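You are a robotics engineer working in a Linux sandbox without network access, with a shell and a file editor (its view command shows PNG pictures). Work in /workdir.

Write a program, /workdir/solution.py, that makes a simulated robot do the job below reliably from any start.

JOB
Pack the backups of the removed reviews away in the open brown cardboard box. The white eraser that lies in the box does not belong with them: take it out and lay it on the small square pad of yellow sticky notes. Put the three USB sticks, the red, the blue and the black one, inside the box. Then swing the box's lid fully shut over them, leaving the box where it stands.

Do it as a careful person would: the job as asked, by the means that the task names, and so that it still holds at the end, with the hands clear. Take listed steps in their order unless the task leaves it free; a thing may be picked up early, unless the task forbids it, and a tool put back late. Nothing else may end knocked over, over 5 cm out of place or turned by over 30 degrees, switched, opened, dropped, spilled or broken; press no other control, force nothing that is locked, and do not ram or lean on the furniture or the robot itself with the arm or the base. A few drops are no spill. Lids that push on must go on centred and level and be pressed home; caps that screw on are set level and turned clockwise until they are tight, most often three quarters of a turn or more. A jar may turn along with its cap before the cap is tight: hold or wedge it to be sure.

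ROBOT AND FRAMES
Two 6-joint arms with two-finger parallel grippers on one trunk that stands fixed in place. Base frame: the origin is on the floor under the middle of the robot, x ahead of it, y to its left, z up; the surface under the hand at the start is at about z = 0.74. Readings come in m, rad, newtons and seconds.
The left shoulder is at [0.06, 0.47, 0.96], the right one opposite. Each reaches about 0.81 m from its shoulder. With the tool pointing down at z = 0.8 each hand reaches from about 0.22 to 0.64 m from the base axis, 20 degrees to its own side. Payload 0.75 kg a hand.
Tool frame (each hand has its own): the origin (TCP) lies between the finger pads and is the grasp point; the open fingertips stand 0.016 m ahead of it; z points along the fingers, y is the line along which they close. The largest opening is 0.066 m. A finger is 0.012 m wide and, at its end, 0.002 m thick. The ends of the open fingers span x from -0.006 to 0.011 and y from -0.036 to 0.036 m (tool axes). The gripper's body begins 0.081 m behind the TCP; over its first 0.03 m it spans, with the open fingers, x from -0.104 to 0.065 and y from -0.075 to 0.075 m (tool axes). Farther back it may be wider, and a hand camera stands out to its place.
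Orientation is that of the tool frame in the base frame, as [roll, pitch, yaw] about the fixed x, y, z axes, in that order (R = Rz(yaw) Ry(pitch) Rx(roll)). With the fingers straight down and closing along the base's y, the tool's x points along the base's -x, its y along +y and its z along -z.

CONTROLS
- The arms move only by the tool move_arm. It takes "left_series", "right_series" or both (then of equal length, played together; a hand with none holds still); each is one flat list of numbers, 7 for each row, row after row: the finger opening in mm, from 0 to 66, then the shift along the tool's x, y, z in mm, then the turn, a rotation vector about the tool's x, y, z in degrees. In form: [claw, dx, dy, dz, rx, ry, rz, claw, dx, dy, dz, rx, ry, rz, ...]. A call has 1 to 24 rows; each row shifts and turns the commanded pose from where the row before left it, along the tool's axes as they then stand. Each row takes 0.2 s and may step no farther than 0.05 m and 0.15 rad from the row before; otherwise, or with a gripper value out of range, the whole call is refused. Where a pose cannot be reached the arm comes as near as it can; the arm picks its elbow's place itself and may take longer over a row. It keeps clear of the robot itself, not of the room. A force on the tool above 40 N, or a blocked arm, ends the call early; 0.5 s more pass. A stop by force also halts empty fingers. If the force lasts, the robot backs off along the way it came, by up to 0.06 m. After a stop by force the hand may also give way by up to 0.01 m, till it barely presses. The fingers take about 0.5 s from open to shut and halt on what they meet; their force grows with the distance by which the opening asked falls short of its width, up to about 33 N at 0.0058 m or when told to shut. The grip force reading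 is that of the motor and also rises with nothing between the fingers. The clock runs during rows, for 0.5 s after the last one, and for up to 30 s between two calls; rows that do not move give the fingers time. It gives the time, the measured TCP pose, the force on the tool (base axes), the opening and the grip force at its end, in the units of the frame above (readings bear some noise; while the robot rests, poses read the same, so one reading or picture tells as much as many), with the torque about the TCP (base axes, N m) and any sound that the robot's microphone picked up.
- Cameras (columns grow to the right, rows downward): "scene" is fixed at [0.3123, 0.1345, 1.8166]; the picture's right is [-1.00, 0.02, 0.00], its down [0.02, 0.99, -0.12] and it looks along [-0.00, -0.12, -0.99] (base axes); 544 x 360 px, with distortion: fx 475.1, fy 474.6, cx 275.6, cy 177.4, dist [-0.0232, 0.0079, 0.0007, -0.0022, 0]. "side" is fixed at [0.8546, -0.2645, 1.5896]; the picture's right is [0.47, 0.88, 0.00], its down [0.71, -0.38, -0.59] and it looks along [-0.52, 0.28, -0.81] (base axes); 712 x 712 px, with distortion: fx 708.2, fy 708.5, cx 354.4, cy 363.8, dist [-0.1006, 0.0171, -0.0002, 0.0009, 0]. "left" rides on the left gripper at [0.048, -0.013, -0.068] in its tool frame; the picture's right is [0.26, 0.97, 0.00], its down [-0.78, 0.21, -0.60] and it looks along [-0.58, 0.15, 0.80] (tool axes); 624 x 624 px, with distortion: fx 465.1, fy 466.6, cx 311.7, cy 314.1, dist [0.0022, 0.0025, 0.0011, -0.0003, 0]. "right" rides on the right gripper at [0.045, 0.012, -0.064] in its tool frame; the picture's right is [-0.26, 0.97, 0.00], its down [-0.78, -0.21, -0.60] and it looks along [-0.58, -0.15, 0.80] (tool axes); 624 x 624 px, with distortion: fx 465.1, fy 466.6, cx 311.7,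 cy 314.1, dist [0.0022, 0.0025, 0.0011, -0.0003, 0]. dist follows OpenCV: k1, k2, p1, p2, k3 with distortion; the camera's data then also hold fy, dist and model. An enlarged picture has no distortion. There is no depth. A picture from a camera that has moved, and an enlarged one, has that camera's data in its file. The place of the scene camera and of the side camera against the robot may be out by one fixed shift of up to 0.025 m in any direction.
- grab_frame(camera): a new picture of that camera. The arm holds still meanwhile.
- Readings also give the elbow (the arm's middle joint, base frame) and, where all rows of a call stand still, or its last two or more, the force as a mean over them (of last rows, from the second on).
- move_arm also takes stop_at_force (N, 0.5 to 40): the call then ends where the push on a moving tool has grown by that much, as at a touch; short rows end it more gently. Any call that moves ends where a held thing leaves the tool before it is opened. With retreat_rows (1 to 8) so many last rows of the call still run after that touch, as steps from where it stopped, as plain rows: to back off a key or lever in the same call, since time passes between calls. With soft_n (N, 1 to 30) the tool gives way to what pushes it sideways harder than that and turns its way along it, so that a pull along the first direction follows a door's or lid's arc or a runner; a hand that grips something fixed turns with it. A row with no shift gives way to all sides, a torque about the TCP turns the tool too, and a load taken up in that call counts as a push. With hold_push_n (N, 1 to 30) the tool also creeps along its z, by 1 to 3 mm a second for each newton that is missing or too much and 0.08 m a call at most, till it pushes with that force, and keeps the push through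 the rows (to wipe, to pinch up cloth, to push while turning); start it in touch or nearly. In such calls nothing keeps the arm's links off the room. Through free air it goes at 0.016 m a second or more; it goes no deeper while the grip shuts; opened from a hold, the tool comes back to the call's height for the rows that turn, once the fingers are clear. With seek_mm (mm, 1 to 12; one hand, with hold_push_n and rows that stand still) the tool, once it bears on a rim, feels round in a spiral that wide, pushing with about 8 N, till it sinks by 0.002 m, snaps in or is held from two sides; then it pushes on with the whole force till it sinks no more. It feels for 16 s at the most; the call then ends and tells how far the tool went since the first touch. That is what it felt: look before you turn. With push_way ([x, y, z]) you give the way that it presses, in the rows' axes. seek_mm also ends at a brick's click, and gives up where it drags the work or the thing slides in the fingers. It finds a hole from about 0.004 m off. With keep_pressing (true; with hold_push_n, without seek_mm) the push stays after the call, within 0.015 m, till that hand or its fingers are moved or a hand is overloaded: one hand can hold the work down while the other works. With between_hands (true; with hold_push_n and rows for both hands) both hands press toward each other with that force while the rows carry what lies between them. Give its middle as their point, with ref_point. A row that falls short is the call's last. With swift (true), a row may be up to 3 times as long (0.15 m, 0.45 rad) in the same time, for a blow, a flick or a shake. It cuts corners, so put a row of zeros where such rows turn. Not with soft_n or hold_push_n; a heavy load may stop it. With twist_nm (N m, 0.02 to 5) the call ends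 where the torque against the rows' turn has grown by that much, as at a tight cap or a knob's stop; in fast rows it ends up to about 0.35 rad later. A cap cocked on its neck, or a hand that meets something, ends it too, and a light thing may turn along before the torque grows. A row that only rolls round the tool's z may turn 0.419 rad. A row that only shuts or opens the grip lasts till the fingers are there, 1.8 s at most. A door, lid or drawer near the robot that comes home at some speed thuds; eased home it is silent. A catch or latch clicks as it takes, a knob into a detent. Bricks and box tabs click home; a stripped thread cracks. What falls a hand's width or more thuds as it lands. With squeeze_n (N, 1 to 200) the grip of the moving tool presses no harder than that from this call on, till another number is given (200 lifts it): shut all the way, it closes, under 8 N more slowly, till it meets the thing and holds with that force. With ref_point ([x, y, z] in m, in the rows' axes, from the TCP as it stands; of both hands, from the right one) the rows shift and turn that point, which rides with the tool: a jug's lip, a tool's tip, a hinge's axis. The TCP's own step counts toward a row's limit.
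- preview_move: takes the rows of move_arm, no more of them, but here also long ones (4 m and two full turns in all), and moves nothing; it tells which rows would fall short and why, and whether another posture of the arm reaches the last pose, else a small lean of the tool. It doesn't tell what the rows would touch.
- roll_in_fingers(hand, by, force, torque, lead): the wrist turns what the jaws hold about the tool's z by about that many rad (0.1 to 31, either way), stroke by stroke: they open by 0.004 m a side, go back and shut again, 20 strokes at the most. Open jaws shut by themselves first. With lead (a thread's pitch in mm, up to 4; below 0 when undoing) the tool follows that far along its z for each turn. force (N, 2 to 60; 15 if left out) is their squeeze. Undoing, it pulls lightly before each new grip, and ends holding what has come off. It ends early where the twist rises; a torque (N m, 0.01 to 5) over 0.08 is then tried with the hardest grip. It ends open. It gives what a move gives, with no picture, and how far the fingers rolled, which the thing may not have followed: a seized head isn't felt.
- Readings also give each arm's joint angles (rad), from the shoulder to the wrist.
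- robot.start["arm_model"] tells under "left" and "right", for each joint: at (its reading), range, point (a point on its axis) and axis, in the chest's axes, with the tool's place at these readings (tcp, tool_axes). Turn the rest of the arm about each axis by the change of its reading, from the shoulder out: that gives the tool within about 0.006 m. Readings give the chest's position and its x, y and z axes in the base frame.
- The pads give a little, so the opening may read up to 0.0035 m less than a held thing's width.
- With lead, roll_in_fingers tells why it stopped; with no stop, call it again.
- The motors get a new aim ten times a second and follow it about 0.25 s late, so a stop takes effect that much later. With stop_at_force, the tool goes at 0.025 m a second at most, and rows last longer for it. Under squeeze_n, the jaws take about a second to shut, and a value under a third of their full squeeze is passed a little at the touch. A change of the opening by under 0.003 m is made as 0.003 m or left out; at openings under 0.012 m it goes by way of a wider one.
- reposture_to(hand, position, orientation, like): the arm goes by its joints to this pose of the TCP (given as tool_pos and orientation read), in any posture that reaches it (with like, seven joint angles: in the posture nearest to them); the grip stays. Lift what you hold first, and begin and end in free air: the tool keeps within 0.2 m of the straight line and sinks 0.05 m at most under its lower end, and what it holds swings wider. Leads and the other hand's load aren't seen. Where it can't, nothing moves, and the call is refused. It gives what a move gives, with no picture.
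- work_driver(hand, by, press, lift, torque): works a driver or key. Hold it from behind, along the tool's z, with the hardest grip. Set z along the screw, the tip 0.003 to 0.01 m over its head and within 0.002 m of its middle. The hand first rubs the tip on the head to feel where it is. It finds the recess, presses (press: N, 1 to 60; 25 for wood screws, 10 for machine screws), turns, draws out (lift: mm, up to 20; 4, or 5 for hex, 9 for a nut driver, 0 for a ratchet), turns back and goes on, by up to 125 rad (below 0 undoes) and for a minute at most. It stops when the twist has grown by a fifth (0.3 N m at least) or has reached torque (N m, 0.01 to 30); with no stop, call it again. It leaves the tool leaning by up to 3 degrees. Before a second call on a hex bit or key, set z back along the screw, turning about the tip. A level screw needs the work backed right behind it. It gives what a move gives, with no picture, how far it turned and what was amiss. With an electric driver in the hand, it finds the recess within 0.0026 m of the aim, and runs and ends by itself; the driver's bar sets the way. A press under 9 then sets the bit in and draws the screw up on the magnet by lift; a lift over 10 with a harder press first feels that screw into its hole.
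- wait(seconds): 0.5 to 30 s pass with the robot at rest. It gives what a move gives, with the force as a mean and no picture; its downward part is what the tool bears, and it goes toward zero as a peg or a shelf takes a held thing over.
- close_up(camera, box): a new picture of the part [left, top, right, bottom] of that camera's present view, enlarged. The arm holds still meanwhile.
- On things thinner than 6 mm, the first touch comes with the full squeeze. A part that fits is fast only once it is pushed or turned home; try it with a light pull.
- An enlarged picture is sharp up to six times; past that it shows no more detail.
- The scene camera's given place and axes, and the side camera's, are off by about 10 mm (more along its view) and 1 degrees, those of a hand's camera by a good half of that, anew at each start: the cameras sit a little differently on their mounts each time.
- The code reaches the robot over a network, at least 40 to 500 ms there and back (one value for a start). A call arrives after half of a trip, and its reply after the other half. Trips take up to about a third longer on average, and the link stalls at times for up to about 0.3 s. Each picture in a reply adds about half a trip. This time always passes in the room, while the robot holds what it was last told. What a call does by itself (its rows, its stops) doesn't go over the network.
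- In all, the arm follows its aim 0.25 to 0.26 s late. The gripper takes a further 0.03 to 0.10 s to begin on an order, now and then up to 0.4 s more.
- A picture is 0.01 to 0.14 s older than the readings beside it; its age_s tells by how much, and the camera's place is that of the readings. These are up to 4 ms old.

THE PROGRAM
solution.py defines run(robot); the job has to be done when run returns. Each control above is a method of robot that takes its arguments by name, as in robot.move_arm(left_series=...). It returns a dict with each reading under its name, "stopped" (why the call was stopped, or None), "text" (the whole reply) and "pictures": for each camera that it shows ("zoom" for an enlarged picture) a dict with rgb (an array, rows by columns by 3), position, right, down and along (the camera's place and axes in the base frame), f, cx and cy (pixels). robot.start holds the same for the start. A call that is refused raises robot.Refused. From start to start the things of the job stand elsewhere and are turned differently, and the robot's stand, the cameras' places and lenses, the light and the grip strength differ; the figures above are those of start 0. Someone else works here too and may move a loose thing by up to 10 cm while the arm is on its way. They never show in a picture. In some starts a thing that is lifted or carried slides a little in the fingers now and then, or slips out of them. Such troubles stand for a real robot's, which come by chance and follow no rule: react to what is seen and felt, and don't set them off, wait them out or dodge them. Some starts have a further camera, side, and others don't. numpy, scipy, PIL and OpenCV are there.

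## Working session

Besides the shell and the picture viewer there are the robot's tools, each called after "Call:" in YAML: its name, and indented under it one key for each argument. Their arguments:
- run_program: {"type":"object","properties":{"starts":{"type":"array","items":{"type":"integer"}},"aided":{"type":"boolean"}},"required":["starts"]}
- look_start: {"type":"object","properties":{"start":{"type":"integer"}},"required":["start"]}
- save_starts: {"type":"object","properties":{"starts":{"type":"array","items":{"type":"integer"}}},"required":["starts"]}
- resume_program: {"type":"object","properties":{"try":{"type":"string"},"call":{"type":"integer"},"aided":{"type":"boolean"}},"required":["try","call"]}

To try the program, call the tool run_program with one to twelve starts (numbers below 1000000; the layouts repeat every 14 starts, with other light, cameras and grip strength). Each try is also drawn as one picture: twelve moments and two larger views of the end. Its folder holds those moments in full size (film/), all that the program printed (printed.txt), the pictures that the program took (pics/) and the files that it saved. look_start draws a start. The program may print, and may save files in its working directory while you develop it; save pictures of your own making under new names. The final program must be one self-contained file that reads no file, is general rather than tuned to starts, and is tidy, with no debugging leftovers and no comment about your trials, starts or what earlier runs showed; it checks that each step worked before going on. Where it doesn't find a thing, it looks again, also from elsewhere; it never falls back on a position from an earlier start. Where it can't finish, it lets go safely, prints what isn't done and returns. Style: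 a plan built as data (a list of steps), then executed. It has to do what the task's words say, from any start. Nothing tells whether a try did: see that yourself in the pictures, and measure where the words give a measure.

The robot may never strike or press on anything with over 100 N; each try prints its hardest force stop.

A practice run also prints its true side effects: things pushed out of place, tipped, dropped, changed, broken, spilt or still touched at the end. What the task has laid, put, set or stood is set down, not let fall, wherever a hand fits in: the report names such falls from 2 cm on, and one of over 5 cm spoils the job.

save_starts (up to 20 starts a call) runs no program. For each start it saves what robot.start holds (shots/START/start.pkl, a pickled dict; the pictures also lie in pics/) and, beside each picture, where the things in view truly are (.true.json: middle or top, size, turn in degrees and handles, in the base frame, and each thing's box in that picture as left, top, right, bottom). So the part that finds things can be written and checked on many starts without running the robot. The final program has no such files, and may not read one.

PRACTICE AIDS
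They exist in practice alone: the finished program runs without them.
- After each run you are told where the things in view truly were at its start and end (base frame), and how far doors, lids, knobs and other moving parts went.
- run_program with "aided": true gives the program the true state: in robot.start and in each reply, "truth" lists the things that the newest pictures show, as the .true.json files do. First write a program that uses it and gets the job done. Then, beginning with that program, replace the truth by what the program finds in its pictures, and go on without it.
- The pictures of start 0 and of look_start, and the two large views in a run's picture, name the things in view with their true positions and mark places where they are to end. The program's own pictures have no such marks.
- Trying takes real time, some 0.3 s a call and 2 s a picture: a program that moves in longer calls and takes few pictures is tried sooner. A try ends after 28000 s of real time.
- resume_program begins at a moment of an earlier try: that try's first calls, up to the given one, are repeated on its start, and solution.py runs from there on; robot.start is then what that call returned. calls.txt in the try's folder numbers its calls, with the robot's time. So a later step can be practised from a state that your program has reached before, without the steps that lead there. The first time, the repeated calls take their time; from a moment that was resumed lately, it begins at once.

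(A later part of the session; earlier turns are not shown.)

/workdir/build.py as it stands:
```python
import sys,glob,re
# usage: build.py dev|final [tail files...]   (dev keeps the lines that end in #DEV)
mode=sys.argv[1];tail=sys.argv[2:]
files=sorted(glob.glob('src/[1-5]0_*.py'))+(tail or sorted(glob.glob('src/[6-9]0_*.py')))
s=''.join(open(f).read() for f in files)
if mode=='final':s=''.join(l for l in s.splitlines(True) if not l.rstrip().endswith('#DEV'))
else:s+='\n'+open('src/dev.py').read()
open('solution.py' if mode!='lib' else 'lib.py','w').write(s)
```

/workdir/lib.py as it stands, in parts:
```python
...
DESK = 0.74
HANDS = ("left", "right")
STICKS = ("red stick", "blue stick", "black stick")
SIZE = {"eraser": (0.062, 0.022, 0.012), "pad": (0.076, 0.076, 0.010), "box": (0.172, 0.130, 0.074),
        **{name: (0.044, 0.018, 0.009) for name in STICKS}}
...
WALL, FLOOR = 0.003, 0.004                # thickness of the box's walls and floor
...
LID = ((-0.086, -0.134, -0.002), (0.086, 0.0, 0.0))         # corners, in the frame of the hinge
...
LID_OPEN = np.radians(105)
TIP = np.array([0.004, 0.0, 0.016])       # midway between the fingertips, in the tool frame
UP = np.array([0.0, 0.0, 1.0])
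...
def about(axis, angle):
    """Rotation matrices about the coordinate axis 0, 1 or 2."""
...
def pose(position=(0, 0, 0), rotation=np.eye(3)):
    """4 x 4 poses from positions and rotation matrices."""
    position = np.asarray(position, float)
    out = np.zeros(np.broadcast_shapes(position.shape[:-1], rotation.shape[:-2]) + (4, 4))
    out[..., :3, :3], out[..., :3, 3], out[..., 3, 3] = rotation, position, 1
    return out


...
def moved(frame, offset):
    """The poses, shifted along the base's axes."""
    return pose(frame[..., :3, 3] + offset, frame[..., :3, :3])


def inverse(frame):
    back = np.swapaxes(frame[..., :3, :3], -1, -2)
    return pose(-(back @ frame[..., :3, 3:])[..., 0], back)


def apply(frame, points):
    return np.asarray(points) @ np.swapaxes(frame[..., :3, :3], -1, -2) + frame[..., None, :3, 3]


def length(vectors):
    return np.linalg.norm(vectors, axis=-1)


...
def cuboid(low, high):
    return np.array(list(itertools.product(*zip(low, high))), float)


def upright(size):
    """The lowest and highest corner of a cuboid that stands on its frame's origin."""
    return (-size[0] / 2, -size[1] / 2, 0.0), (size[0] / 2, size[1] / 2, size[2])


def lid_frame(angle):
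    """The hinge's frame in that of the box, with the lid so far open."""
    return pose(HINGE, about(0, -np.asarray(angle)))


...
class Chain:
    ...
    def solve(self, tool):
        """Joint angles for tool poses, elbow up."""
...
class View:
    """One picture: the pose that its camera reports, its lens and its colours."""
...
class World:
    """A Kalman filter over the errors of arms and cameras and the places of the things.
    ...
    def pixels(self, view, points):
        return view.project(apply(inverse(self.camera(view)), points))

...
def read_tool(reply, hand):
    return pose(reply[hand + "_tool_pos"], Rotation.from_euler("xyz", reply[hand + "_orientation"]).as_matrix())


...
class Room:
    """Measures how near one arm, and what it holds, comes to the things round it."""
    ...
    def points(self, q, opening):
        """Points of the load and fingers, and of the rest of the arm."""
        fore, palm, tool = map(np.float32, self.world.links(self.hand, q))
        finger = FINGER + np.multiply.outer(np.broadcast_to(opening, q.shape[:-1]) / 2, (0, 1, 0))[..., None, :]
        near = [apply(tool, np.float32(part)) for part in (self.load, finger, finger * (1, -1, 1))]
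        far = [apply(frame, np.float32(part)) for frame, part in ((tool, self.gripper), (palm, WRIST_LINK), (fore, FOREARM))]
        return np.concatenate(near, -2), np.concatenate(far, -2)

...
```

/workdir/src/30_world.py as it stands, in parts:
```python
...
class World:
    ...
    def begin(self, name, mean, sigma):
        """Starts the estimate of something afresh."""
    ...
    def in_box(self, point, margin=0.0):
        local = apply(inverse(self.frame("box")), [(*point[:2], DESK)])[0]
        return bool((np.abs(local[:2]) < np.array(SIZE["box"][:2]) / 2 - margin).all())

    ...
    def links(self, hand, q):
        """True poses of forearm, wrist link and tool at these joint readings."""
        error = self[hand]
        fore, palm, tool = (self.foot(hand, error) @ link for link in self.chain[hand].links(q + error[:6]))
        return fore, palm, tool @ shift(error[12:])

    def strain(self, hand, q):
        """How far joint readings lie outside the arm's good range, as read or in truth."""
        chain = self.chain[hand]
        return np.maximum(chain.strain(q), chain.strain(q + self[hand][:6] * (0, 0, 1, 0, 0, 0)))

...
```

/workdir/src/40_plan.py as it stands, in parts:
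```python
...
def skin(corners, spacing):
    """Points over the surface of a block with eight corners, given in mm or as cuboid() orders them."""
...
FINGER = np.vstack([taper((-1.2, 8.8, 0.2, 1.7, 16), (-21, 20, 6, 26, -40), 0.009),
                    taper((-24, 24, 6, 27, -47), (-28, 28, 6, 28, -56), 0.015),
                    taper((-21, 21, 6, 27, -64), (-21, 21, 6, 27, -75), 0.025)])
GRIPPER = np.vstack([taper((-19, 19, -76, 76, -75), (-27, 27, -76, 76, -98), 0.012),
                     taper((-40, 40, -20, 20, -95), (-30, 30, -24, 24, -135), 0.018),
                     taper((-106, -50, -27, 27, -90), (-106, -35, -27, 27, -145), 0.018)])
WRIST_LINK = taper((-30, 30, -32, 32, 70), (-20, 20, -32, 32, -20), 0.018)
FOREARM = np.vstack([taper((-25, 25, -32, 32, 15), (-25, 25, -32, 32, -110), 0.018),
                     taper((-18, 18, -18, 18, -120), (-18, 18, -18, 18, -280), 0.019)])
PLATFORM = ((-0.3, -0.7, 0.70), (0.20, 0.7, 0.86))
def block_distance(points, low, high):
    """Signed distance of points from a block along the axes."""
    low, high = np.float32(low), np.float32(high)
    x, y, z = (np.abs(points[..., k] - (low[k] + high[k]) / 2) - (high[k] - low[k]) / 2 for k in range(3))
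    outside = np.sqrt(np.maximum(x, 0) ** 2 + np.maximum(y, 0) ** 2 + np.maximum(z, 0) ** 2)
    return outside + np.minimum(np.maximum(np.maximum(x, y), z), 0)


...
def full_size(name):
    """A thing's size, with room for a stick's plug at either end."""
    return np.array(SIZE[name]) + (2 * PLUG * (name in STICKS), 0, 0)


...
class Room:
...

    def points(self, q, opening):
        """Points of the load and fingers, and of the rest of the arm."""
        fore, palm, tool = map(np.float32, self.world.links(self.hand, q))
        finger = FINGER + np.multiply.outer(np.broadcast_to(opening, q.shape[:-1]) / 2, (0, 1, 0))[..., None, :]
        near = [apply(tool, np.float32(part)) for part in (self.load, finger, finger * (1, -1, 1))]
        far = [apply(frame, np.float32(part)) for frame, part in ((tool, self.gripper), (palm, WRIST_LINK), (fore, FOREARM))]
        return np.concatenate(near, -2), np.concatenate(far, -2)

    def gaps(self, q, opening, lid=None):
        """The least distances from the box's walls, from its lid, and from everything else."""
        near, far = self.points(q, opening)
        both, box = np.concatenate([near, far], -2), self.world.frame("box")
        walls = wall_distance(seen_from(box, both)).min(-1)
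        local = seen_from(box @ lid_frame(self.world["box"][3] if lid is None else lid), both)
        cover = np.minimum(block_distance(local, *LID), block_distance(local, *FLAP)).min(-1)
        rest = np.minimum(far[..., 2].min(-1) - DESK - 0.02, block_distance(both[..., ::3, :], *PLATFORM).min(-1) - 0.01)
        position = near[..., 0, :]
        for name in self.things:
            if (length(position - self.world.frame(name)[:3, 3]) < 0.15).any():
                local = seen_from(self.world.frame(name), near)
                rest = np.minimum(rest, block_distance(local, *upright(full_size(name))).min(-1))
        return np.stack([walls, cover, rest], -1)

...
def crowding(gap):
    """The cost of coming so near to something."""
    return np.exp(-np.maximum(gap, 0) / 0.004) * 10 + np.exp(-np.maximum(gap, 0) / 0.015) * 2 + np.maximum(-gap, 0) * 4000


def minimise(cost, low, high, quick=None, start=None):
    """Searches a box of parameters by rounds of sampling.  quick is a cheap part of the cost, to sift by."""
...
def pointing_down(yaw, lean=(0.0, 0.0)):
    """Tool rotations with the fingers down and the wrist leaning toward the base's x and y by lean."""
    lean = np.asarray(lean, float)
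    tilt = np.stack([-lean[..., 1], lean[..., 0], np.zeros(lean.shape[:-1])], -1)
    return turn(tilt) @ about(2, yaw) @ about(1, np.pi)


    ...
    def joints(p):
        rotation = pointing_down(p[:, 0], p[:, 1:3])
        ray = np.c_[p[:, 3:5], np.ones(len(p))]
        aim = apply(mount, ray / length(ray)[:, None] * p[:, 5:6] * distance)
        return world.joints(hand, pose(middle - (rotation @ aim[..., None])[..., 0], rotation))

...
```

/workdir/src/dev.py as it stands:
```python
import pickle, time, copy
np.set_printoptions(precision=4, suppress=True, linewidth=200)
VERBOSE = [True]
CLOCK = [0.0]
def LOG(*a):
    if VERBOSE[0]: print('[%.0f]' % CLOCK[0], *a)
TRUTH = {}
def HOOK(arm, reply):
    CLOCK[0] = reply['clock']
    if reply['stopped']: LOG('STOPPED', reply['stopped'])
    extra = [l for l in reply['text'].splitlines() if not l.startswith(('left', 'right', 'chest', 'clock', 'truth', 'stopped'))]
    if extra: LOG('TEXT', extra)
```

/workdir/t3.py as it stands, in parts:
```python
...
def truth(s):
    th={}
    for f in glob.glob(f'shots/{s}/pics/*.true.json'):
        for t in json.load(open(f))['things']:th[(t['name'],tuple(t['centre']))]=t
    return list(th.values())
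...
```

View /workdir/start0/pics/000_side.png

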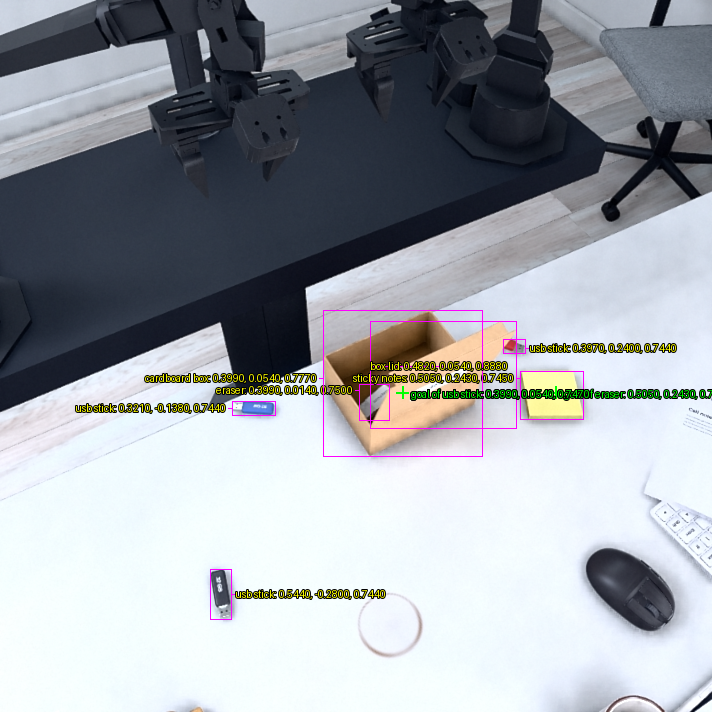

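```bash
cd /workdir && cat t3.py && cat tab.py && cat mont.py && ls runs runs/* | head -80 && cat shots/0/pics/*scene.true.json | head -c 2500; ls shots/0 shots/0/pics
```

```text
from lib import *
import json,glob,sys
VERBOSE[0]=False
def truth(s):
    th={}
    for f in glob.glob(f'shots/{s}/pics/*.true.json'):
        for t in json.load(open(f))['things']:th[(t['name'],tuple(t['centre']))]=t
    return list(th.values())
if __name__=='__main__':
  for s in range(60):
    st=pickle.load(open(f'shots/{s}/start.pkl','rb'));T=truth(s);W=World(st);t0=time.time()
    V={c:View(c,p) for c,p in st['pictures'].items()}
    mo=[W.fit_mount(V[h],.066) for h in HANDS]
    for h in HANDS:V[h].hidden=cv2.dilate(V[h].paint(V[h].project(apply(inverse(W.mount[h]),finger_corners(.066)))),np.ones((7,7),'u1'))
    b=[t for t in T if t['name']=='cardboard box'][0]
    g1=W.box_guess([V['scene']],LID_OPEN);g=W.box_guess([V['scene'],V['left'],V['right']],LID_OPEN)
    W.begin('box',g,(.03,.03,.15,.06));ok=W.fuse_box(V['scene'],20)
    res=[]
    for n in('eraser','pad')+STICKS:
        if W.spot(V['scene'],n):
            c=[t for t in T if t['name']=={'eraser':'eraser','pad':'sticky notes'}.get(n,'usb stick')]
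            t=min(c,key=lambda t:length(W[n][:2]-t['centre'][:2]));e=W[n][:2]-t['centre'][:2]-(W['box'][:2]-b['centre'][:2])
            res.append('%2.0f/%3.0f'%(length(e)*1000,np.degrees(wrap(W[n][2]-np.radians(t['yaw']),np.pi/(2 if n=='pad' else 1)))))
        else:res.append('  --  ')
    print(s,all(mo),'yaw err %4.0f %4.0f %5.1f'%tuple(np.degrees(wrap(np.array([g1[2],g[2],W['box'][2]])-np.radians(b['yaw'])))),ok,'pos %2.0f'%(1000*length(W['box'][:2]-b['centre'][:2])),*res,'%.1f'%(time.time()-t0))
import json,pickle,sys,glob
for s in map(int,sys.argv[1:]):
    d=pickle.load(open(f'shots/{s}/start.pkl','rb'))
    th={}
    for f in glob.glob(f'shots/{s}/pics/*.true.json'):
        for t in json.load(open(f))['things']:
            th[(t['name'],tuple(t['centre']))]=t
    print('==',s,list(d['pictures']),d['left_tool_pos'],d['right_tool_pos'],d['chest position'],d['pictures']['scene']['position'],d['pictures']['scene']['rgb'].shape,d['pictures']['scene']['f'],d['pictures']['left']['rgb'].shape,d['pictures']['left']['f'])
    for k in sorted(th):
        t=th[k]
        print('   ',t['name'],t['centre'],t.get('size',''),t.get('yaw',''),t.get('foot_top_z',''),*(t.get(x,'') for x in('handles','axis','pivot','now','shut_open')))
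import pickle,sys,cv2,numpy as np
cam=sys.argv[1]; out=sys.argv[2]; cols=int(sys.argv[3]); W=int(sys.argv[4])
ims=[]
for s in sys.argv[5:]:
    d=pickle.load(open(f'shots/{s}/start.pkl','rb'))
    if cam not in d['pictures']: continue
    im=d['pictures'][cam]['rgb'][:,:,::-1].copy()
    im=cv2.resize(im,(W,int(W*im.shape[0]/im.shape[1])),interpolation=cv2.INTER_AREA)
    cv2.putText(im,s,(5,20),0,0.7,(0,0,255),2); ims.append(im)
H=max(i.shape[0] for i in ims)
ims=[cv2.copyMakeBorder(i,0,H-i.shape[0],0,0,0) for i in ims]
while len(ims)%cols: ims.append(ims[0]*0)
cv2.imwrite(out,np.vstack([np.hstack(ims[i:i+cols]) for i in range(0,len(ims),cols)]))
runs:
002_start0
003_start3
004_start3
005_start0
005_start5
005_start7
008_start11
008_start14

runs/002_start0:
calls.txt
film
film.png
pics
printed.txt
solution.py

runs/003_start3:
calls.txt
film
film.png
pics
printed.txt
solution.py

runs/004_start3:
calls.txt
film
film.png
geo.pkl
pics
printed.txt
solution.py

runs/005_start0:
cal.pkl
calls.txt
film
film.png
pics
printed.txt
solution.py

runs/005_start5:
cal.pkl
calls.txt
film
film.png
pics
printed.txt
solution.py

runs/005_start7:
cal.pkl
calls.txt
film
film.png
pics
printed.txt
solution.py

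runs/008_start11:
calls.txt
film
film.png
fr.pkl
pics
printed.txt
solution.py

runs/008_start14:
calls.txt
film
film.png
fr.pkl
pics
printed.txt
solution.py
{"time_s": 0.0, "things": [{"name": "eraser", "centre": [0.399, 0.014, 0.75], "size": [0.062, 0.022, 0.012], "yaw": -74.0, "tilt": 0, "foot_top_z": [0.744, 0.756], "box": [218, 172, 236, 202]}, {"name": "sticky notes", "centre": [0.505, 0.243, 0.745], "size": [0.076, 0.076, 0.01], "yaw": 152.0, "tilt": 0, "foot_top_z": [0.74, 0.75], "box": [154, 269, 202, 317]}, {"name": "usb stick", "centre": [0.397, 0.24, 0.744], "size": [0.058, 0.018, 0.009], "yaw": 37.0, "tilt": 0, "foot_top_z": [0.74, 0.749], "box": [216, 279, 241, 301]}, {"name": "cardboard box", "centre": [0.399, 0.054, 0.777], "size": [0.172, 0.13, 0.074], "yaw": -90.0, "tilt": 0, "foot_top_z": [0.74, 0.814], "box": [193, 161, 257, 245]}, {"name": "usb stick", "centre": [0.321, -0.138, 0.744], "size": [0.058, 0.018, 0.009], "yaw": -122.0, "tilt": 0, "foot_top_z": [0.74, 0.749], "box": [252, 107, 268, 132]}, {"name": "usb stick", "centre": [0.544, -0.28, 0.744], "size": [0.058, 0.018, 0.009], "yaw": -14.0, "tilt": 0, "foot_top_z": [0.74, 0.749], "box": [151, 55, 176, 67]}, {"name": "box lid", "centre": [0.482, 0.054, 0.888], "handles": [[0.489, 0.054, 0.947]], "moves": "turns", "axis": [-0.01, 1.0, 0.0], "pivot": [0.464, 0.054, 0.816], "now": 105.0, "shut_open": [0.0, 110.0], "box": [161, 152, 193, 247]}]}shots/0:
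pics
start.pkl

shots/0/pics:
000_left.json
000_left.png
000_left.true.json
000_right.json
000_right.png
000_right.true.json
000_scene.json
000_scene.png
000_scene.true.json
000_side.json
000_side.png
000_side.true.json
```

```bash
cd /workdir && cat geo.py | head -40; cat runs/004_start3/solution.py | tail -40; ls runs/004_start3/pics; ls runs/005_start0/pics | head -50; cat src/base0.py | head -120
```

```text
import pickle,sys;sys.path.insert(0,'src')
from base0 import *
out=pickle.load(open('runs/004_start3/geo.pkl','rb'))
ims=[]
for tag,p,R,q,w,c in out:
    # rectify on the tool plane most facing the camera
    k=np.argmax(abs(R.T@c['along']));a,b={0:(1,2),1:(0,2),2:(1,0)}[k]
    S=3000
    U,V=np.meshgrid(np.arange(-390,390)/S,(np.arange(-600,120) if b==2 else np.arange(-400,320))/S)
    P=p+U[...,None]*R[:,a]+V[...,None]*R[:,b]+(-0.085*R[:,2] if k==2 else 0)
    m=proj(c,P).astype('f4');im=cv2.remap(c['rgb'][:,:,::-1],m[...,0],m[...,1],cv2.INTER_CUBIC)
    im=(255*(im/255.)**0.55).astype('u1')
    for t in np.arange(-0.2,0.2,0.02):
        x=int((t-U[0,0])*S);y=int((t-V[0,0])*S)
        ov=im.copy();cv2.line(ov,(x,0),(x,2000),(0,0,255),1);cv2.line(ov,(0,y),(2000,y),(0,0,255),1);im=cv2.addWeighted(im,.6,ov,.4,0)
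        cv2.putText(im,'%d'%round(t*1000),(x,12),0,.4,(255,0,0));cv2.putText(im,'%d'%round(t*1000),(0,y),0,.4,(255,0,0))
    cv2.putText(im,tag+' h=%s v=%s'%('xyz'[a],'xyz'[b]),(30,40),0,.8,(0,0,255),2);ims.append(im);print(tag,p,q,w)
cv2.imwrite('v/a.png',np.vstack([np.hstack(ims[:2]),np.hstack([ims[3],ims[4]])]))
    def __init__(s,robot,h):
        s.robot=robot;s.h=h;s.take(robot.start);s.cp=s.p.copy();s.cR=s.R.copy();s.grip=66
    def take(s,r):
        h=s.h;s.r=r;s.p=np.array(r[h+'_tool_pos']);s.R=Ro.from_euler('xyz',r[h+'_orientation']).as_matrix()
        s.q=np.array(r[h+'_joint angles']);s.F=np.array(r.get(h+'_mean force',r[h+'_ft_force']));s.w=r[h+'_gripper_width']
    def go(s,p=None,R=None,grip=None,step=0.04,still=0,**kw):
        p=s.cp if p is None else np.asarray(p,float);R=s.cR if R is None else R
        if grip is not None:s.grip=grip
        w=logr(s.cR.T@R);n=max(1,int(np.ceil(max(np.linalg.norm(p-s.cp)/step,np.linalg.norm(w)/0.14))))
        rows=[];Rk=s.cR
        for i in range(n):
            rows.append([s.grip,*(Rk.T@(p-s.cp)/n*1000),*np.degrees(w/n)]);Rk=Rk@rv(w/n)
        rows+=[[s.grip,0,0,0,0,0,0]]*still
        for i in range(0,len(rows),24):
            r=s.robot.move_arm(**{s.h+'_series':[float(x) for row in rows[i:i+24] for x in row]},**kw);s.take(r)
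            if r['stopped']:
                print('STOP',r['stopped']);s.cp=s.p.copy();s.cR=s.R.copy();return r
        s.cp=p.copy();s.cR=R.copy();return r
def proj(c,P):
    d=np.asarray(P)-c['position'];z=d@c['along']
    return np.stack([c['cx']+c['f']*(d@c['right'])/z,c['cy']+c['f']*(d@c['down'])/z],-1)
def run(robot):
    L=Arm(robot,'left');Rr=Arm(robot,'right');out=[]
    Rr.go([0.3,-0.4,1.1])
    cam=robot.start['pictures']['scene']
    def shot(tag):
        L.go(still=2)
        u=np.clip(proj(cam,L.p-0.06*L.R[:,2]),[111,74],[432,286])
        r=robot.close_up(camera='scene',box=[int(u[0]-110),int(u[1]-73),int(u[0]+110),int(u[1]+73)])
        out.append((tag,L.p,L.R,L.q,L.w,r['pictures']['zoom']))
    L.go([0.45,0.15,1.12])
    z=np.array([0,-1.,0]);x=np.array([0,0,-1.]);R0=np.stack([x,np.cross(z,x),z],1)
    L.go([0.47,0.0,1.1],R0);shot('a')
    L.go(grip=0);shot('a0')
    L.go(R=R0@rv([0,0,np.pi/2]));shot('b0')
    L.go(R=R0@rv([0,0,np.pi*0.25]))
    L.go(R=R0@rv([0,0,-np.pi/2]),grip=66);shot('c')
    L.go(R=R0)
    L.go([0.45,0.07,1.3],rv([-1.5,0,0])@R0);shot('up')
    pickle.dump(out,open('geo.pkl','wb'))
000_left.json
000_left.png
000_right.json
000_right.png
000_scene.json
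000_scene.png
000_side.json
000_side.png
006_zoom.json
006_zoom.png
009_zoom.json
009_zoom.png
013_zoom.json
013_zoom.png
018_zoom.json
018_zoom.png
023_zoom.json
023_zoom.png
000_left.json
000_left.png
000_right.json
000_right.png
000_scene.json
000_scene.png
000_side.json
000_side.png
004_scene.json
004_scene.png
008_left.json
008_left.png
010_left.json
010_left.png
013_left.json
013_left.png
015_left.json
015_left.png
017_left.json
017_left.png
020_left.json
020_left.png
022_left.json
022_left.png
025_left.json
025_left.png
027_left.json
027_left.png
029_left.json
029_left.png
032_left.json
032_left.png
034_left.json
034_left.png
036_left.json
036_left.png
039_left.json
039_left.png
041_left.json
041_left.png
043_left.json
043_left.png
048_right.json
048_right.png
050_right.json
050_right.png
052_right.json
052_right.png
055_right.json
055_right.png
import numpy as np, pickle, time, cv2
from scipy.spatial.transform import Rotation as Ro
def rv(v): return Ro.from_rotvec(v).as_matrix()
def logr(R): return Ro.from_matrix(R).as_rotvec()
def unit(v): v=np.asarray(v,float); return v/np.linalg.norm(v)
def down(yaw,lean=(0,0)):
    c,s=np.cos(yaw),np.sin(yaw)
    R=np.array([[-c,-s,0],[-s,c,0],[0,0,-1.]])
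    return rv([-lean[1],lean[0],0])@R
class Arm:
    def __init__(s,robot,h):
        s.robot=robot;s.h=h;s.take(robot.start);s.cp=s.p.copy();s.cR=s.R.copy();s.grip=66
    def take(s,r):
        h=s.h;s.r=r;s.p=np.array(r[h+'_tool_pos']);s.R=Ro.from_euler('xyz',r[h+'_orientation']).as_matrix()
        s.q=np.array(r[h+'_joint angles']);s.F=np.array(r.get(h+'_mean force',r[h+'_ft_force']));s.w=r[h+'_gripper_width']
    def go(s,p=None,R=None,grip=None,step=0.04,still=0,**kw):
        p=s.cp if p is None else np.asarray(p,float);R=s.cR if R is None else R
        if grip is not None:s.grip=grip
        w=logr(s.cR.T@R);n=max(1,int(np.ceil(max(np.linalg.norm(p-s.cp)/step,np.linalg.norm(w)/0.14))))
        rows=[];Rk=s.cR
        for i in range(n):
            rows.append([s.grip,*(Rk.T@(p-s.cp)/n*1000),*np.degrees(w/n)]);Rk=Rk@rv(w/n)
        rows+=[[s.grip,0,0,0,0,0,0]]*still
        for i in range(0,len(rows),24):
            r=s.robot.move_arm(**{s.h+'_series':[float(x) for row in rows[i:i+24] for x in row]},**kw);s.take(r)
            if r['stopped']:
                print('STOP',r['stopped']);s.cp=s.p.copy();s.cR=s.R.copy();return r
        s.cp=p.copy();s.cR=R.copy();return r
def proj(c,P):
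    d=np.asarray(P)-c['position'];z=d@c['along']
    return np.stack([c['cx']+c['f']*(d@c['right'])/z,c['cy']+c['f']*(d@c['down'])/z],-1)
L1,L2,L3,OFF=0.3059,0.3001,0.1998,0.1957
def Rz(a): c,s=np.cos(a),np.sin(a);return np.array([[c,-s,0],[s,c,0],[0,0,1.]])
def Ry(a): c,s=np.cos(a),np.sin(a);return np.array([[c,0,s],[0,1,0],[-s,0,c]])
def shoulder(h): return np.array([0.06,0.47 if h=='left' else -0.47,0.96])
def ik(h,p,R):
    sg=-1 if h=='left' else 1
    v=p-L3*R[:,2]-shoulder(h);D=np.linalg.norm(v)
    if D>0.6059:return None
    az=np.arctan2(v[1],v[0]);e=np.arctan2(np.hypot(*v[:2]),v[2])
    a1=e-np.arccos((L1**2+D*D-L2**2)/(2*L1*D));a2=e+np.arccos((L2**2+D*D-L1**2)/(2*L2*D))
    M=(Rz(az)@Ry(a2)).T@R
    q5=np.arccos(M[2,2]);q4=np.arctan2(M[1,2],M[0,2]);q6=np.arctan2(M[2,1],-M[2,0])
    return np.array([sg*az,a1-OFF,0,a2-a1+OFF,sg*q4,q5,sg*q6])
def fk(h,q,frames=False):
    sg=-1 if h=='left' else 1
    A=Rz(sg*q[0]);U=A@Ry(q[1]+OFF);F=A@Ry(q[1]+q[3]);G=F@Rz(sg*q[4])@Ry(q[5]);R=G@Rz(sg*q[6])
    E=shoulder(h)+L1*U[:,2];W=E+L2*F[:,2]
    if frames:return W+L3*R[:,2],R,[shoulder(h),shoulder(h),E,W,W,W],[np.array([0,0,sg*1.]),A[:,1],A[:,1],sg*F[:,2],G[:,1],sg*R[:,2]]
    return W+L3*R[:,2],R
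def goq(A,q1):
    q0=ik(A.h,A.cp,A.cR);n=int(np.ceil(np.abs(q1-q0).max()/0.01))+1
    poses=[fk(A.h,q0+(q1-q0)*k/n) for k in range(n+1)];rows=[];cp,cR=A.cp,A.cR
    for k in range(1,n+1):
        if k==n or np.linalg.norm(poses[k+1][0]-cp)>0.045 or np.linalg.norm(logr(cR.T@poses[k+1][1]))>0.14:
            p,R=poses[k];rows.append([A.grip,*(cR.T@(p-cp)*1000),*np.degrees(logr(cR.T@R))]);cp,cR=p,R
    rows+=[[A.grip,0,0,0,0,0,0]]*2
    for i in range(0,len(rows),24):
        r=A.robot.move_arm(**{A.h+'_series':[float(x) for row in rows[i:i+24] for x in row]});A.take(r)
        if r['stopped']:print('STOP',r['stopped'])
    A.cp,A.cR=cp,cR
```

```bash
cd /workdir && python3 build.py lib /dev/null && cat > ov.py <<'E'
from lib import *
import sys
ims=[]
for s in sys.argv[1:]:
    st=pickle.load(open(f'shots/{s}/start.pkl','rb'));W=World(st)
    for cam in ('side','scene'):
        p=st['pictures'][cam];V=View(cam,p)
        k=900/p['rgb'].shape[1]
        im=cv2.resize((255*(p['rgb'][:,:,::-1]/255.)**0.55).astype('u1'),None,fx=k,fy=k,interpolation=cv2.INTER_CUBIC)
        for h in HANDS:
            R=Room(W,h);q=W.chain[h].solve(read_tool(st,h))
            near,far=R.points(q,0.066)
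            for P,c in((near,(0,255,0)),(far,(0,0,255))):
                for u in W.pixels(V,P.astype(float)):cv2.circle(im,tuple(np.int32(u*k)),1,c,-1)
        for z,c in((0.86,(255,0,0)),(0.74,(255,255,0))):
            u=W.pixels(V,np.array([[0.2,-.6,z],[0.2,0,z],[0.2,.6,z]]));cv2.polylines(im,[np.int32(u*k)],False,c)
        ims.append(cv2.copyMakeBorder(im,0,max(0,600-im.shape[0]),0,0,0)[:600])
cv2.imwrite('v/a.png',np.vstack([np.hstack(ims[i:i+2]) for i in range(0,len(ims),2)]))
E
python3 ov.py 0 3
```

```text
(no output)
```

View /workdir/v/a.png

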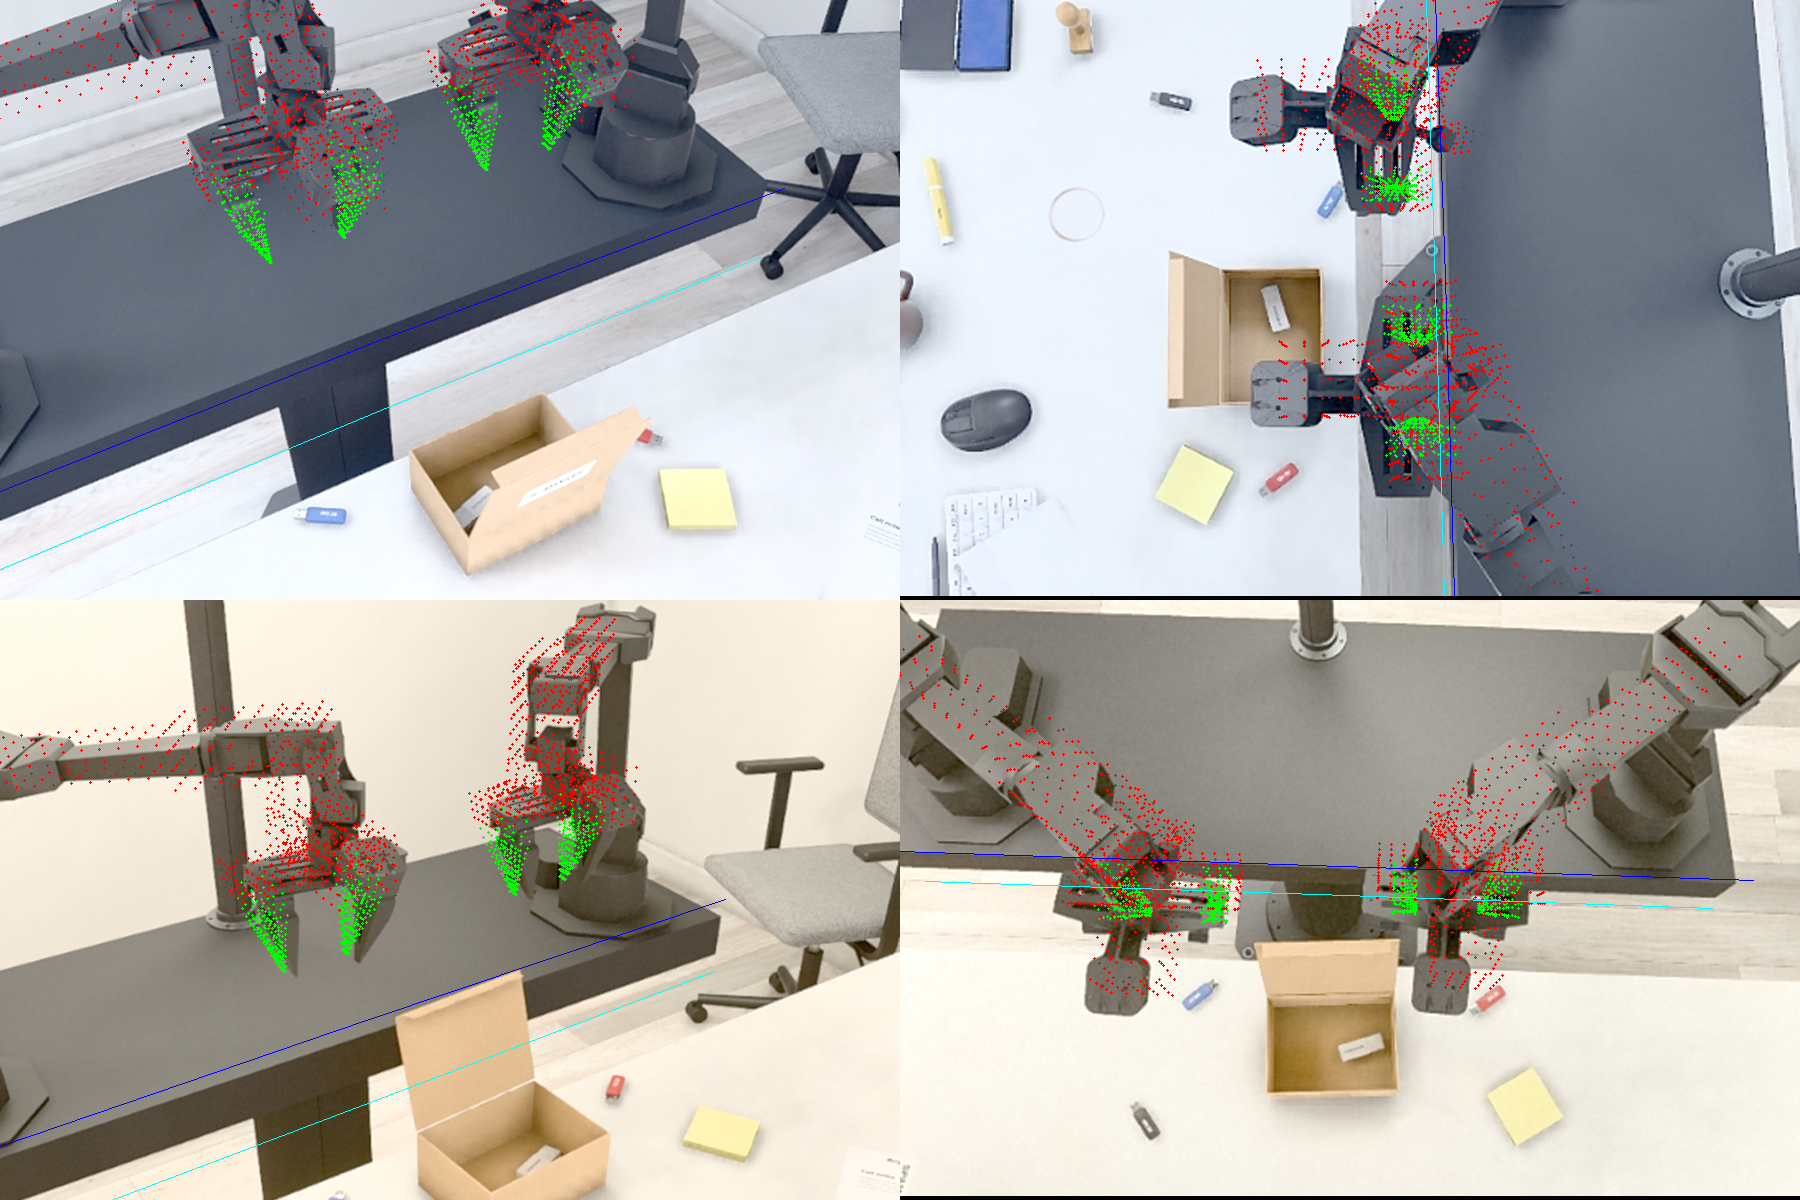

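```bash
cd /workdir && cat >> src/40_plan.py <<'E'


APPROACH = np.array([0.0, 0.2, 0.55, 1.0])    # shares of the way up from a grip or a set-down that are checked


def fingertips(opening):
    """The outer corners of the two fingertips, in the tool frame."""
    return TIP + cuboid((-0.005, -1), (0.005, 1))[:, [0, 1, 1]] * np.stack(
        np.broadcast_arrays(1, np.asarray(opening) / 2 + 0.002, 0), -1)[..., None, :]


def column(world, hand, tool, offset):
    """Joint angles along the straight way from the tool's poses to those shifted by offset."""
    return world.joints(hand, moved(tool[:, None], APPROACH[:, None] * offset[:, None]))


def hold(along, pitch, height=0.002):
    """A thing's pose in the tool frame, gripped so far along it with the fingers so much pitched."""
    tip = np.stack(np.broadcast_arrays(along, 0, height + 0.005 * np.abs(np.sin(pitch))), -1)
    return pose(TIP) @ inverse(pose(tip, about(1, np.pi + pitch)))


class Grasp:
    """The best way for a hand to take a thing: tool pose, opening, way up, and the thing's pose in the hand."""

    def __init__(self, world, hand, name, pitch=None, start=None):
        frame, size, room = world.frame(name), SIZE[name], Room(world, hand, ignore=[name])
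        rise = 0.095 if world.in_box(world[name]) else 0.07

        def unpack(p):
            side, along, across, skew, tilt, roll, spare = p[:, :7].T
            height = (size[1] + spare + 0.004) / 2 * np.abs(np.sin(roll))
            grip = hold(along, tilt, height)
            tool = frame @ pose(np.outer(across, (0, 1, 0)), about(2, np.pi * (side > 0)))
            tool = tool @ pose(np.c_[along, 0 * along, height], about(2, skew) @ about(0, roll))
            return tool @ pose(-np.c_[along, 0 * along, height]) @ inverse(grip), size[1] + spare, np.c_[p[:, 7:], 0 * side + rise], grip

        def quick(p):
            tool, _, offset, _ = unpack(p)
            _, along, across, skew, tilt, roll, spare = p[:, :7].T
            free = (spare - size[1] * (1 / np.cos(skew) - 1)) / 2 - np.abs(across) - 0.005 * np.abs(np.sin(skew))
            sideways = np.abs(np.einsum("nk,nk->n", offset, tool[:, :3, 1])) * size[2] / rise
            return (400 * world.strain(hand, column(world, hand, tool, offset)).max(-1) + 0.6 * crowding(free - sideways)
                    + (along / 0.012) ** 2 + (across / 0.008) ** 2 + (skew / 0.25) ** 2 + (roll * 0.012 / size[2] / 0.14) ** 2
                    + (tilt / 0.6) ** 2 + (0 if pitch is None else (tilt - pitch) ** 2 / 0.05) + (length(p[:, 7:]) / 0.05) ** 2)

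        def cost(p):
            tool, opening, offset, _ = unpack(p)
            gaps = room.gaps(column(world, hand, tool, offset), opening[:, None]).min(1)
            return quick(p) + crowding(gaps) @ (1, 1, 0.5)

        limit = np.array([1, 0.35 * size[0], 0.008, 0.33, 0.8, 0.3, 0.03, 0.06, 0.06])
        self.p, self.cost = minimise(cost, np.where(np.arange(9) == 6, 0.008, -limit), limit, quick, start)
        self.tool, self.opening, self.offset, self.grip = (part[0] for part in unpack(self.p[None]))
        self.gaps = room.gaps(column(world, hand, self.tool[None], self.offset[None]), self.opening).min(1)[0]  #DEV


class SetDown:
    """The best way to lay a held thing on the pad, in the box or, at a point, on the desk.

    Without a grip, it also chooses how the fingers had best be pitched against the thing.
    """

    def __init__(self, world, hand, name, target, grip=None, start=None):
        size, room = SIZE[name], Room(world, hand, ignore=[name])
        body = skin(cuboid(*upright(full_size(name))), 0.018)
        self.opening = size[1] + 0.009
        if isinstance(target, str):
            frame = world.frame(target) @ pose((0, 0, FLOOR if target == "box" else SIZE[target][2]))
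            span, rise = ((0.065, 0.045), 0.095) if target == "box" else ((0.004, 0.004), 0.05)
            room.things = [thing for thing in room.things if thing != target]
        else:
            frame, span, rise = pose((*target, DESK)), (0.12, 0.15), 0.05

        def unpack(p):
            held = hold(0.0, p[:, 7]) if grip is None else np.broadcast_to(grip, (len(p), 4, 4))
            tool = frame @ pose(p[:, :3] * (1, 1, 0), about(2, p[:, 2]) @ about(1, p[:, 3]) @ about(0, p[:, 4])) @ inverse(held)
            lowest = np.minimum(apply(tool @ held, cuboid(*upright(size)))[..., 2].min(-1),
                                apply(tool, fingertips(size[1]))[..., 2].min(-1))
            return moved(tool, np.outer(frame[2, 3] - lowest, UP)), np.c_[p[:, 5:7], 0 * lowest + rise], held

        def quick(p):
            tool, offset, _ = unpack(p)
            return (400 * world.strain(hand, column(world, hand, tool, offset)).max(-1) + (p[:, 3] / 0.17) ** 2
                    + (p[:, 4] / 0.17) ** 2 + (length(p[:, 5:7]) / 0.05) ** 2 + (p[:, 7] / 0.5) ** 2
                    + (25 * length(tool[:, :3, 3] - world.chain[hand].shoulder) - 12 if isinstance(target, str) and target == "box"
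                       else length(p[:, :2] / span) ** 2))

        def gaps(p):
            tool, offset, held = unpack(p)
            return room.gaps(column(world, hand, tool, offset), self.opening, load=apply(held, body)[:, None]).min(1)

        limit = np.array([*span, np.pi, 0.4, 0.4, 0.05, 0.05, 0.7 * (grip is None)])
        self.p, self.cost = minimise(lambda p: quick(p) + crowding(gaps(p)) @ (1, 1, 0.4), -limit, limit, quick, start)
        self.tool, self.offset, _ = (part[0] for part in unpack(self.p[None]))
        self.pitch = self.p[7]
        self.gaps = gaps(self.p[None])[0]  #DEV


class LidSweep:
    """The best way for the shut fingers to push the lid from behind along its arc: joint angles on the way."""

    def __init__(self, world, hand):
        box, room, first = world.frame("box"), Room(world, hand), world["box"][3]
        fingers = np.vstack([FINGER, FINGER * (1, -1, 1)])
        fingers = fingers[fingers[:, 2] > -0.045]

        def tools(p, angles):
            lid = box @ lid_frame(angles)
            share = (angles / LID_OPEN)[:, None]
            lean = p[:, None, 3:5] * share + p[:, None, 5:7] * (1 - share)
            rotation = pointing_down(np.repeat(p[:, 2], len(angles)), lean.reshape(-1, 2)).reshape(len(p), -1, 3, 3)
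            tip = apply(lid, np.c_[p[:, 0], -p[:, 1], 0 * p[:, 0]]).swapaxes(0, 1)
            tool = pose(tip, rotation) @ pose(-TIP)
            local = apply(np.float32(inverse(lid) @ tool), np.float32(fingers))
            depth = np.where(local[..., 1] > LID[0][1] - 0.003, -local[..., 2], 0).max(-1)
            return moved(tool, depth[..., None] * lid[:, :3, 2]), depth

        def way(p, count):
            angles = np.linspace(first, 0, count)
            tool, depth = tools(p, angles)
            behind = moved(tool[:, :1], 0.022 * (box @ lid_frame(first))[:3, 2])
            poses = np.concatenate([behind, tool, moved(tool[:, -1:], 0.04 * UP)], 1)
            return world.joints(hand, poses), np.r_[first, angles, 0], depth

        def quick(p):
            q = world.joints(hand, pose(apply(box @ lid_frame(first), np.c_[p[:, 0], -p[:, 1], 0 * p[:, 0] + 0.03]),
                                        pointing_down(p[:, 2], p[:, 3:5])) @ pose(-TIP))
            return (400 * world.strain(hand, q) + (p[:, 0] / 0.04) ** 2 + ((p[:, 1] - 0.11) / 0.008) ** 2
                    + (length(p[:, 3:5]) / 0.6) ** 2 + (length(p[:, 5:7]) / 0.4) ** 2)

        def cost(p):
            q, angles, depth = way(p, 5)
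            far = room.points(q, 0.0)[1]
            local = apply(np.float32(inverse(box @ lid_frame(angles))), far)
            gap = np.minimum(block_distance(local, *LID).min((1, 2)), block_distance(far, *PLATFORM).min((1, 2)))
            return (quick(p) + 400 * world.strain(hand, q).max(-1) + 10 * np.abs(np.diff(q, axis=1)).max((1, 2)) ** 2
                    + crowding(gap - 0.01) + (depth.max(-1) / 0.012) ** 2)

        self.p, self.cost = minimise(cost, (-0.06, 0.09, -np.pi, -0.9, -0.9, -0.7, -0.7), (0.06, 0.12, np.pi, 0.9, 0.9, 0.7, 0.7), quick)
        q = way(self.p[None], 3 + int(first / 0.12))[0][0]
        self.behind, self.arc, self.above = q[0], q[1:-1], q[-1]
        self.depth = way(self.p[None], 5)[2]  #DEV
E
python3 - <<'E'
import re
s=open('/workdir/src/40_plan.py').read()
s=s.replace('''    def points(self, q, opening):
        """Points of the load and fingers, and of the rest of the arm."""
        fore, palm, tool = map(np.float32, self.world.links(self.hand, q))
        finger = FINGER + np.multiply.outer(np.broadcast_to(opening, q.shape[:-1]) / 2, (0, 1, 0))[..., None, :]
        near = [apply(tool, np.float32(part)) for part in (self.load, finger, finger * (1, -1, 1))]
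''','''    def points(self, q, opening, load=None):
        """Points of the load and fingers, and of the rest of the arm."""
        fore, palm, tool = map(np.float32, self.world.links(self.hand, q))
        finger = FINGER + np.multiply.outer(np.asarray(opening) / 2, (0, 1, 0))[..., None, :]
        near = [apply(tool, np.float32(part)) for part in (self.load if load is None else load, finger, finger * (1, -1, 1))]
''')
s=s.replace('''    def gaps(self, q, opening, lid=None):
        """The least distances from the box's walls, from its lid, and from everything else."""
        near, far = self.points(q, opening)
''','''    def gaps(self, q, opening, load=None):
        """The least distances from the box's walls, from its lid, and from everything else."""
        near, far = self.points(q, opening, load)
''')
s=s.replace('lid_frame(self.world["box"][3] if lid is None else lid)','lid_frame(self.world["box"][3])')
open('/workdir/src/40_plan.py','w').write(s)
E
cat > t4.py <<'E'
from t3 import *
def true_world(s):
    st=pickle.load(open(f'shots/{s}/start.pkl','rb'));T=truth(s);W=World(st)
    g=lambda n:[t for t in T if t['name']==n]
    stt=lambda t,l:np.r_[t['centre'][:2],np.radians(t['yaw']),l]
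    W.begin('box',stt(g('cardboard box')[0],LID_OPEN),[1e-3]*4)
    if g('eraser'):W.begin('eraser',stt(g('eraser')[0],FLOOR),[1e-3]*4)
    else:W.begin('eraser',np.r_[apply(W.frame('box'),[(.04,0,0)])[0,:2],W['box'][2]+.28,FLOOR],[1e-3]*4)
    if g('sticky notes'):W.begin('pad',stt(g('sticky notes')[0],0),[1e-3]*4)
    for n,t in zip(STICKS,sorted(g('usb stick'),key=lambda t:-t['centre'][1])):W.begin(n,stt(t,0),[1e-3]*4)
    return W
def fmt(g):
    return 'cost %.1f gaps %s p %s'%(g.cost,np.round(np.minimum(g.gaps*1000,99)).astype(int),np.round(g.p,3))
if __name__=='__main__':
  print(len(FINGER),len(GRIPPER),len(WRIST_LINK),len(FOREARM))
  for s in map(int,sys.argv[1:]):
    W=true_world(s);print('==',s,W['box'])
    for n in ('eraser',)+STICKS:
        if n not in W or 'pad' not in W:continue
        h='left' if n=='eraser' or W[n][1]>0.05 else 'right';tg='pad' if n=='eraser' else 'box'
        t0=time.time();a=SetDown(W,h,n,tg);g=Grasp(W,h,n,a.pitch);d=SetDown(W,h,n,tg,g.grip)
        print(n,h,'%.1fs'%(time.time()-t0),'ideal %.1f pitch %.2f'%(a.cost,a.pitch));print('    G',fmt(g));print('    S',fmt(d))
        F=d.tool@g.grip;W.begin(n,np.r_[F[:2,3],np.arctan2(F[1,0],F[0,0]),FLOOR if tg=='box' else .01],[1e-3]*4)
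    for h in HANDS:
        t0=time.time();L=LidSweep(W,h);print('lid',h,'%.1fs'%(time.time()-t0),'%.1f'%L.cost,L.p,L.depth)
E
python3 build.py lib /dev/null && python3 t4.py 14 15 16
```

```text
202 418 130 206
== 14 [ 0.399   0.054  -1.5708  1.8326]
eraser left 0.9s ideal 0.1 pitch 0.06
    G cost 10.1 gaps [ 8  9 65] p [ 0.137 -0.004  0.    -0.244  0.077 -0.14   0.012 -0.013  0.004]
    S cost 0.1 gaps [70 68 53] p [-0.    -0.    -0.74   0.008  0.006  0.002  0.002  0.   ]
red stick left 0.8s ideal 3.1 pitch 0.08
    G cost 1.0 gaps [40 47 27] p [-0.684  0.     0.     0.009  0.071 -0.008  0.03  -0.001 -0.   ]
    S cost 3.1 gaps [19 21 63] p [-0.022 -0.003 -1.572  0.037 -0.009  0.    -0.008  0.   ]
blue stick right 0.8s ideal 6.0 pitch 0.31
    G cost 1.2 gaps [83 99 22] p [-0.375 -0.001  0.     0.061  0.253 -0.015  0.03   0.003  0.002]
    S cost 5.7 gaps [12 33 19] p [ 0.026 -0.003 -1.57  -0.024 -0.049  0.001 -0.013  0.   ]
black stick right 0.9s ideal 20.4 pitch -0.05
    G cost 0.6 gaps [99 99 59] p [-0.05   0.001  0.     0.005 -0.039 -0.     0.03   0.001 -0.001]
    S cost 20.8 gaps [-1 53 11] p [ 0.064 -0.045 -1.88  -0.01  -0.053  0.002 -0.     0.   ]
lid left 0.2s 3.6 [-0.0216  0.1122 -0.059   0.2214  0.6158  0.0875 -0.0145] [[0.0109 0.0046 0.0036 0.0018 0.0005]]
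lid right 0.2s 6.0 [ 0.0369  0.1158  0.1895 -0.0116 -0.7595 -0.0038 -0.083 ] [[0.0174 0.0061 0.0041 0.0025 0.0002]]
== 15 [0.46   0.007  2.9496 1.8326]
eraser left 0.8s ideal 0.0 pitch -0.01
    G cost 10.3 gaps [ 6  8 61] p [-0.623  0.004  0.    -0.248 -0.048  0.138  0.018 -0.007  0.015]
    S cost 0.0 gaps [99 99 71] p [-0.    -0.    -3.019  0.004 -0.001 -0.001 -0.001  0.   ]
red stick left 0.8s ideal 5.0 pitch 0.24
    G cost 1.0 gaps [35 99 61] p [ 1.     0.001  0.    -0.001  0.219 -0.014  0.03   0.001  0.001]
    S cost 4.8 gaps [15 30 65] p [ 0.025  0.001 -1.569  0.001  0.007  0.014 -0.003  0.   ]
blue stick right 0.9s ideal 23.4 pitch -0.17
    G cost 3.3 gaps [28 17 28] p [-0.693 -0.002 -0.001 -0.181 -0.163  0.082  0.03  -0.001 -0.011]
    S cost 23.1 gaps [-1 19 14] p [ 0.065 -0.012 -1.865 -0.02  -0.145  0.009 -0.008  0.   ]
black stick right 0.9s ideal 22.4 pitch -0.47
    G cost 2.7 gaps [39 17 34] p [-0.252 -0.001 -0.    -0.041 -0.434  0.049  0.03  -0.014 -0.016]
    S cost 22.3 gaps [ 7 -1 18] p [-0.022  0.002 -1.567  0.009  0.012  0.008 -0.004  0.   ]
lid left 0.2s 7.6 [ 0.0513  0.111  -1.595  -0.7714  0.1648 -0.0573  0.043 ] [[0.0212 0.0065 0.0042 0.0026 0.0003]]
lid right 0.2s 2.1 [ 0.0056  0.1095 -1.7763 -0.0586 -0.3582 -0.2022 -0.2705] [[0.007  0.0041 0.0027 0.0008 0.0018]]
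== 16 [0.427  0.039  1.4661 1.8326]
eraser left 0.8s ideal 0.2 pitch 0.08
    G cost 11.4 gaps [ 5  7 66] p [-0.279 -0.005  0.    -0.29   0.037  0.106  0.019  0.009 -0.013]
    S cost 0.2 gaps [37 76 66] p [-0.     0.    -2.378  0.029 -0.013  0.002 -0.001  0.   ]
red stick left 1.0s ideal 4.3 pitch 0.05
    G cost 0.6 gaps [99 99 51] p [-0.479  0.001  0.     0.008  0.028 -0.001  0.03  -0.    -0.003]
    S cost 4.5 gaps [15 18 66] p [ 0.018  0.005 -1.142  0.019  0.044 -0.004 -0.011  0.   ]
blue stick right 0.9s ideal 16.3 pitch 0.16
    G cost 0.8 gaps [51 72 67] p [-0.462  0.001 -0.     0.001  0.141 -0.005  0.029  0.004  0.   ]
    S cost 19.0 gaps [-1 22 44] p [-0.065 -0.028  3.142  0.031 -0.015  0.003 -0.001  0.   ]
black stick right 1.0s ideal 21.8 pitch 0.45
    G cost 1.2 gaps [99 99 41] p [ 0.624  0.    -0.    -0.007  0.371 -0.     0.03  -0.001 -0.003]
    S cost 21.8 gaps [-1 20 12] p [-0.065  0.027 -2.313  0.028 -0.042  0.035 -0.002  0.   ]
lid left 0.2s 1.2 [-0.0024  0.1101  3.0464 -0.3326 -0.0232 -0.0636  0.0894] [[0.0076 0.0043 0.0032 0.0016 0.0005]]
lid right 0.2s 1.4 [-0.0116  0.1088  3.0403 -0.4076  0.0544 -0.1582 -0.1951] [[0.0058 0.0042 0.003  0.0014 0.0011]]
```

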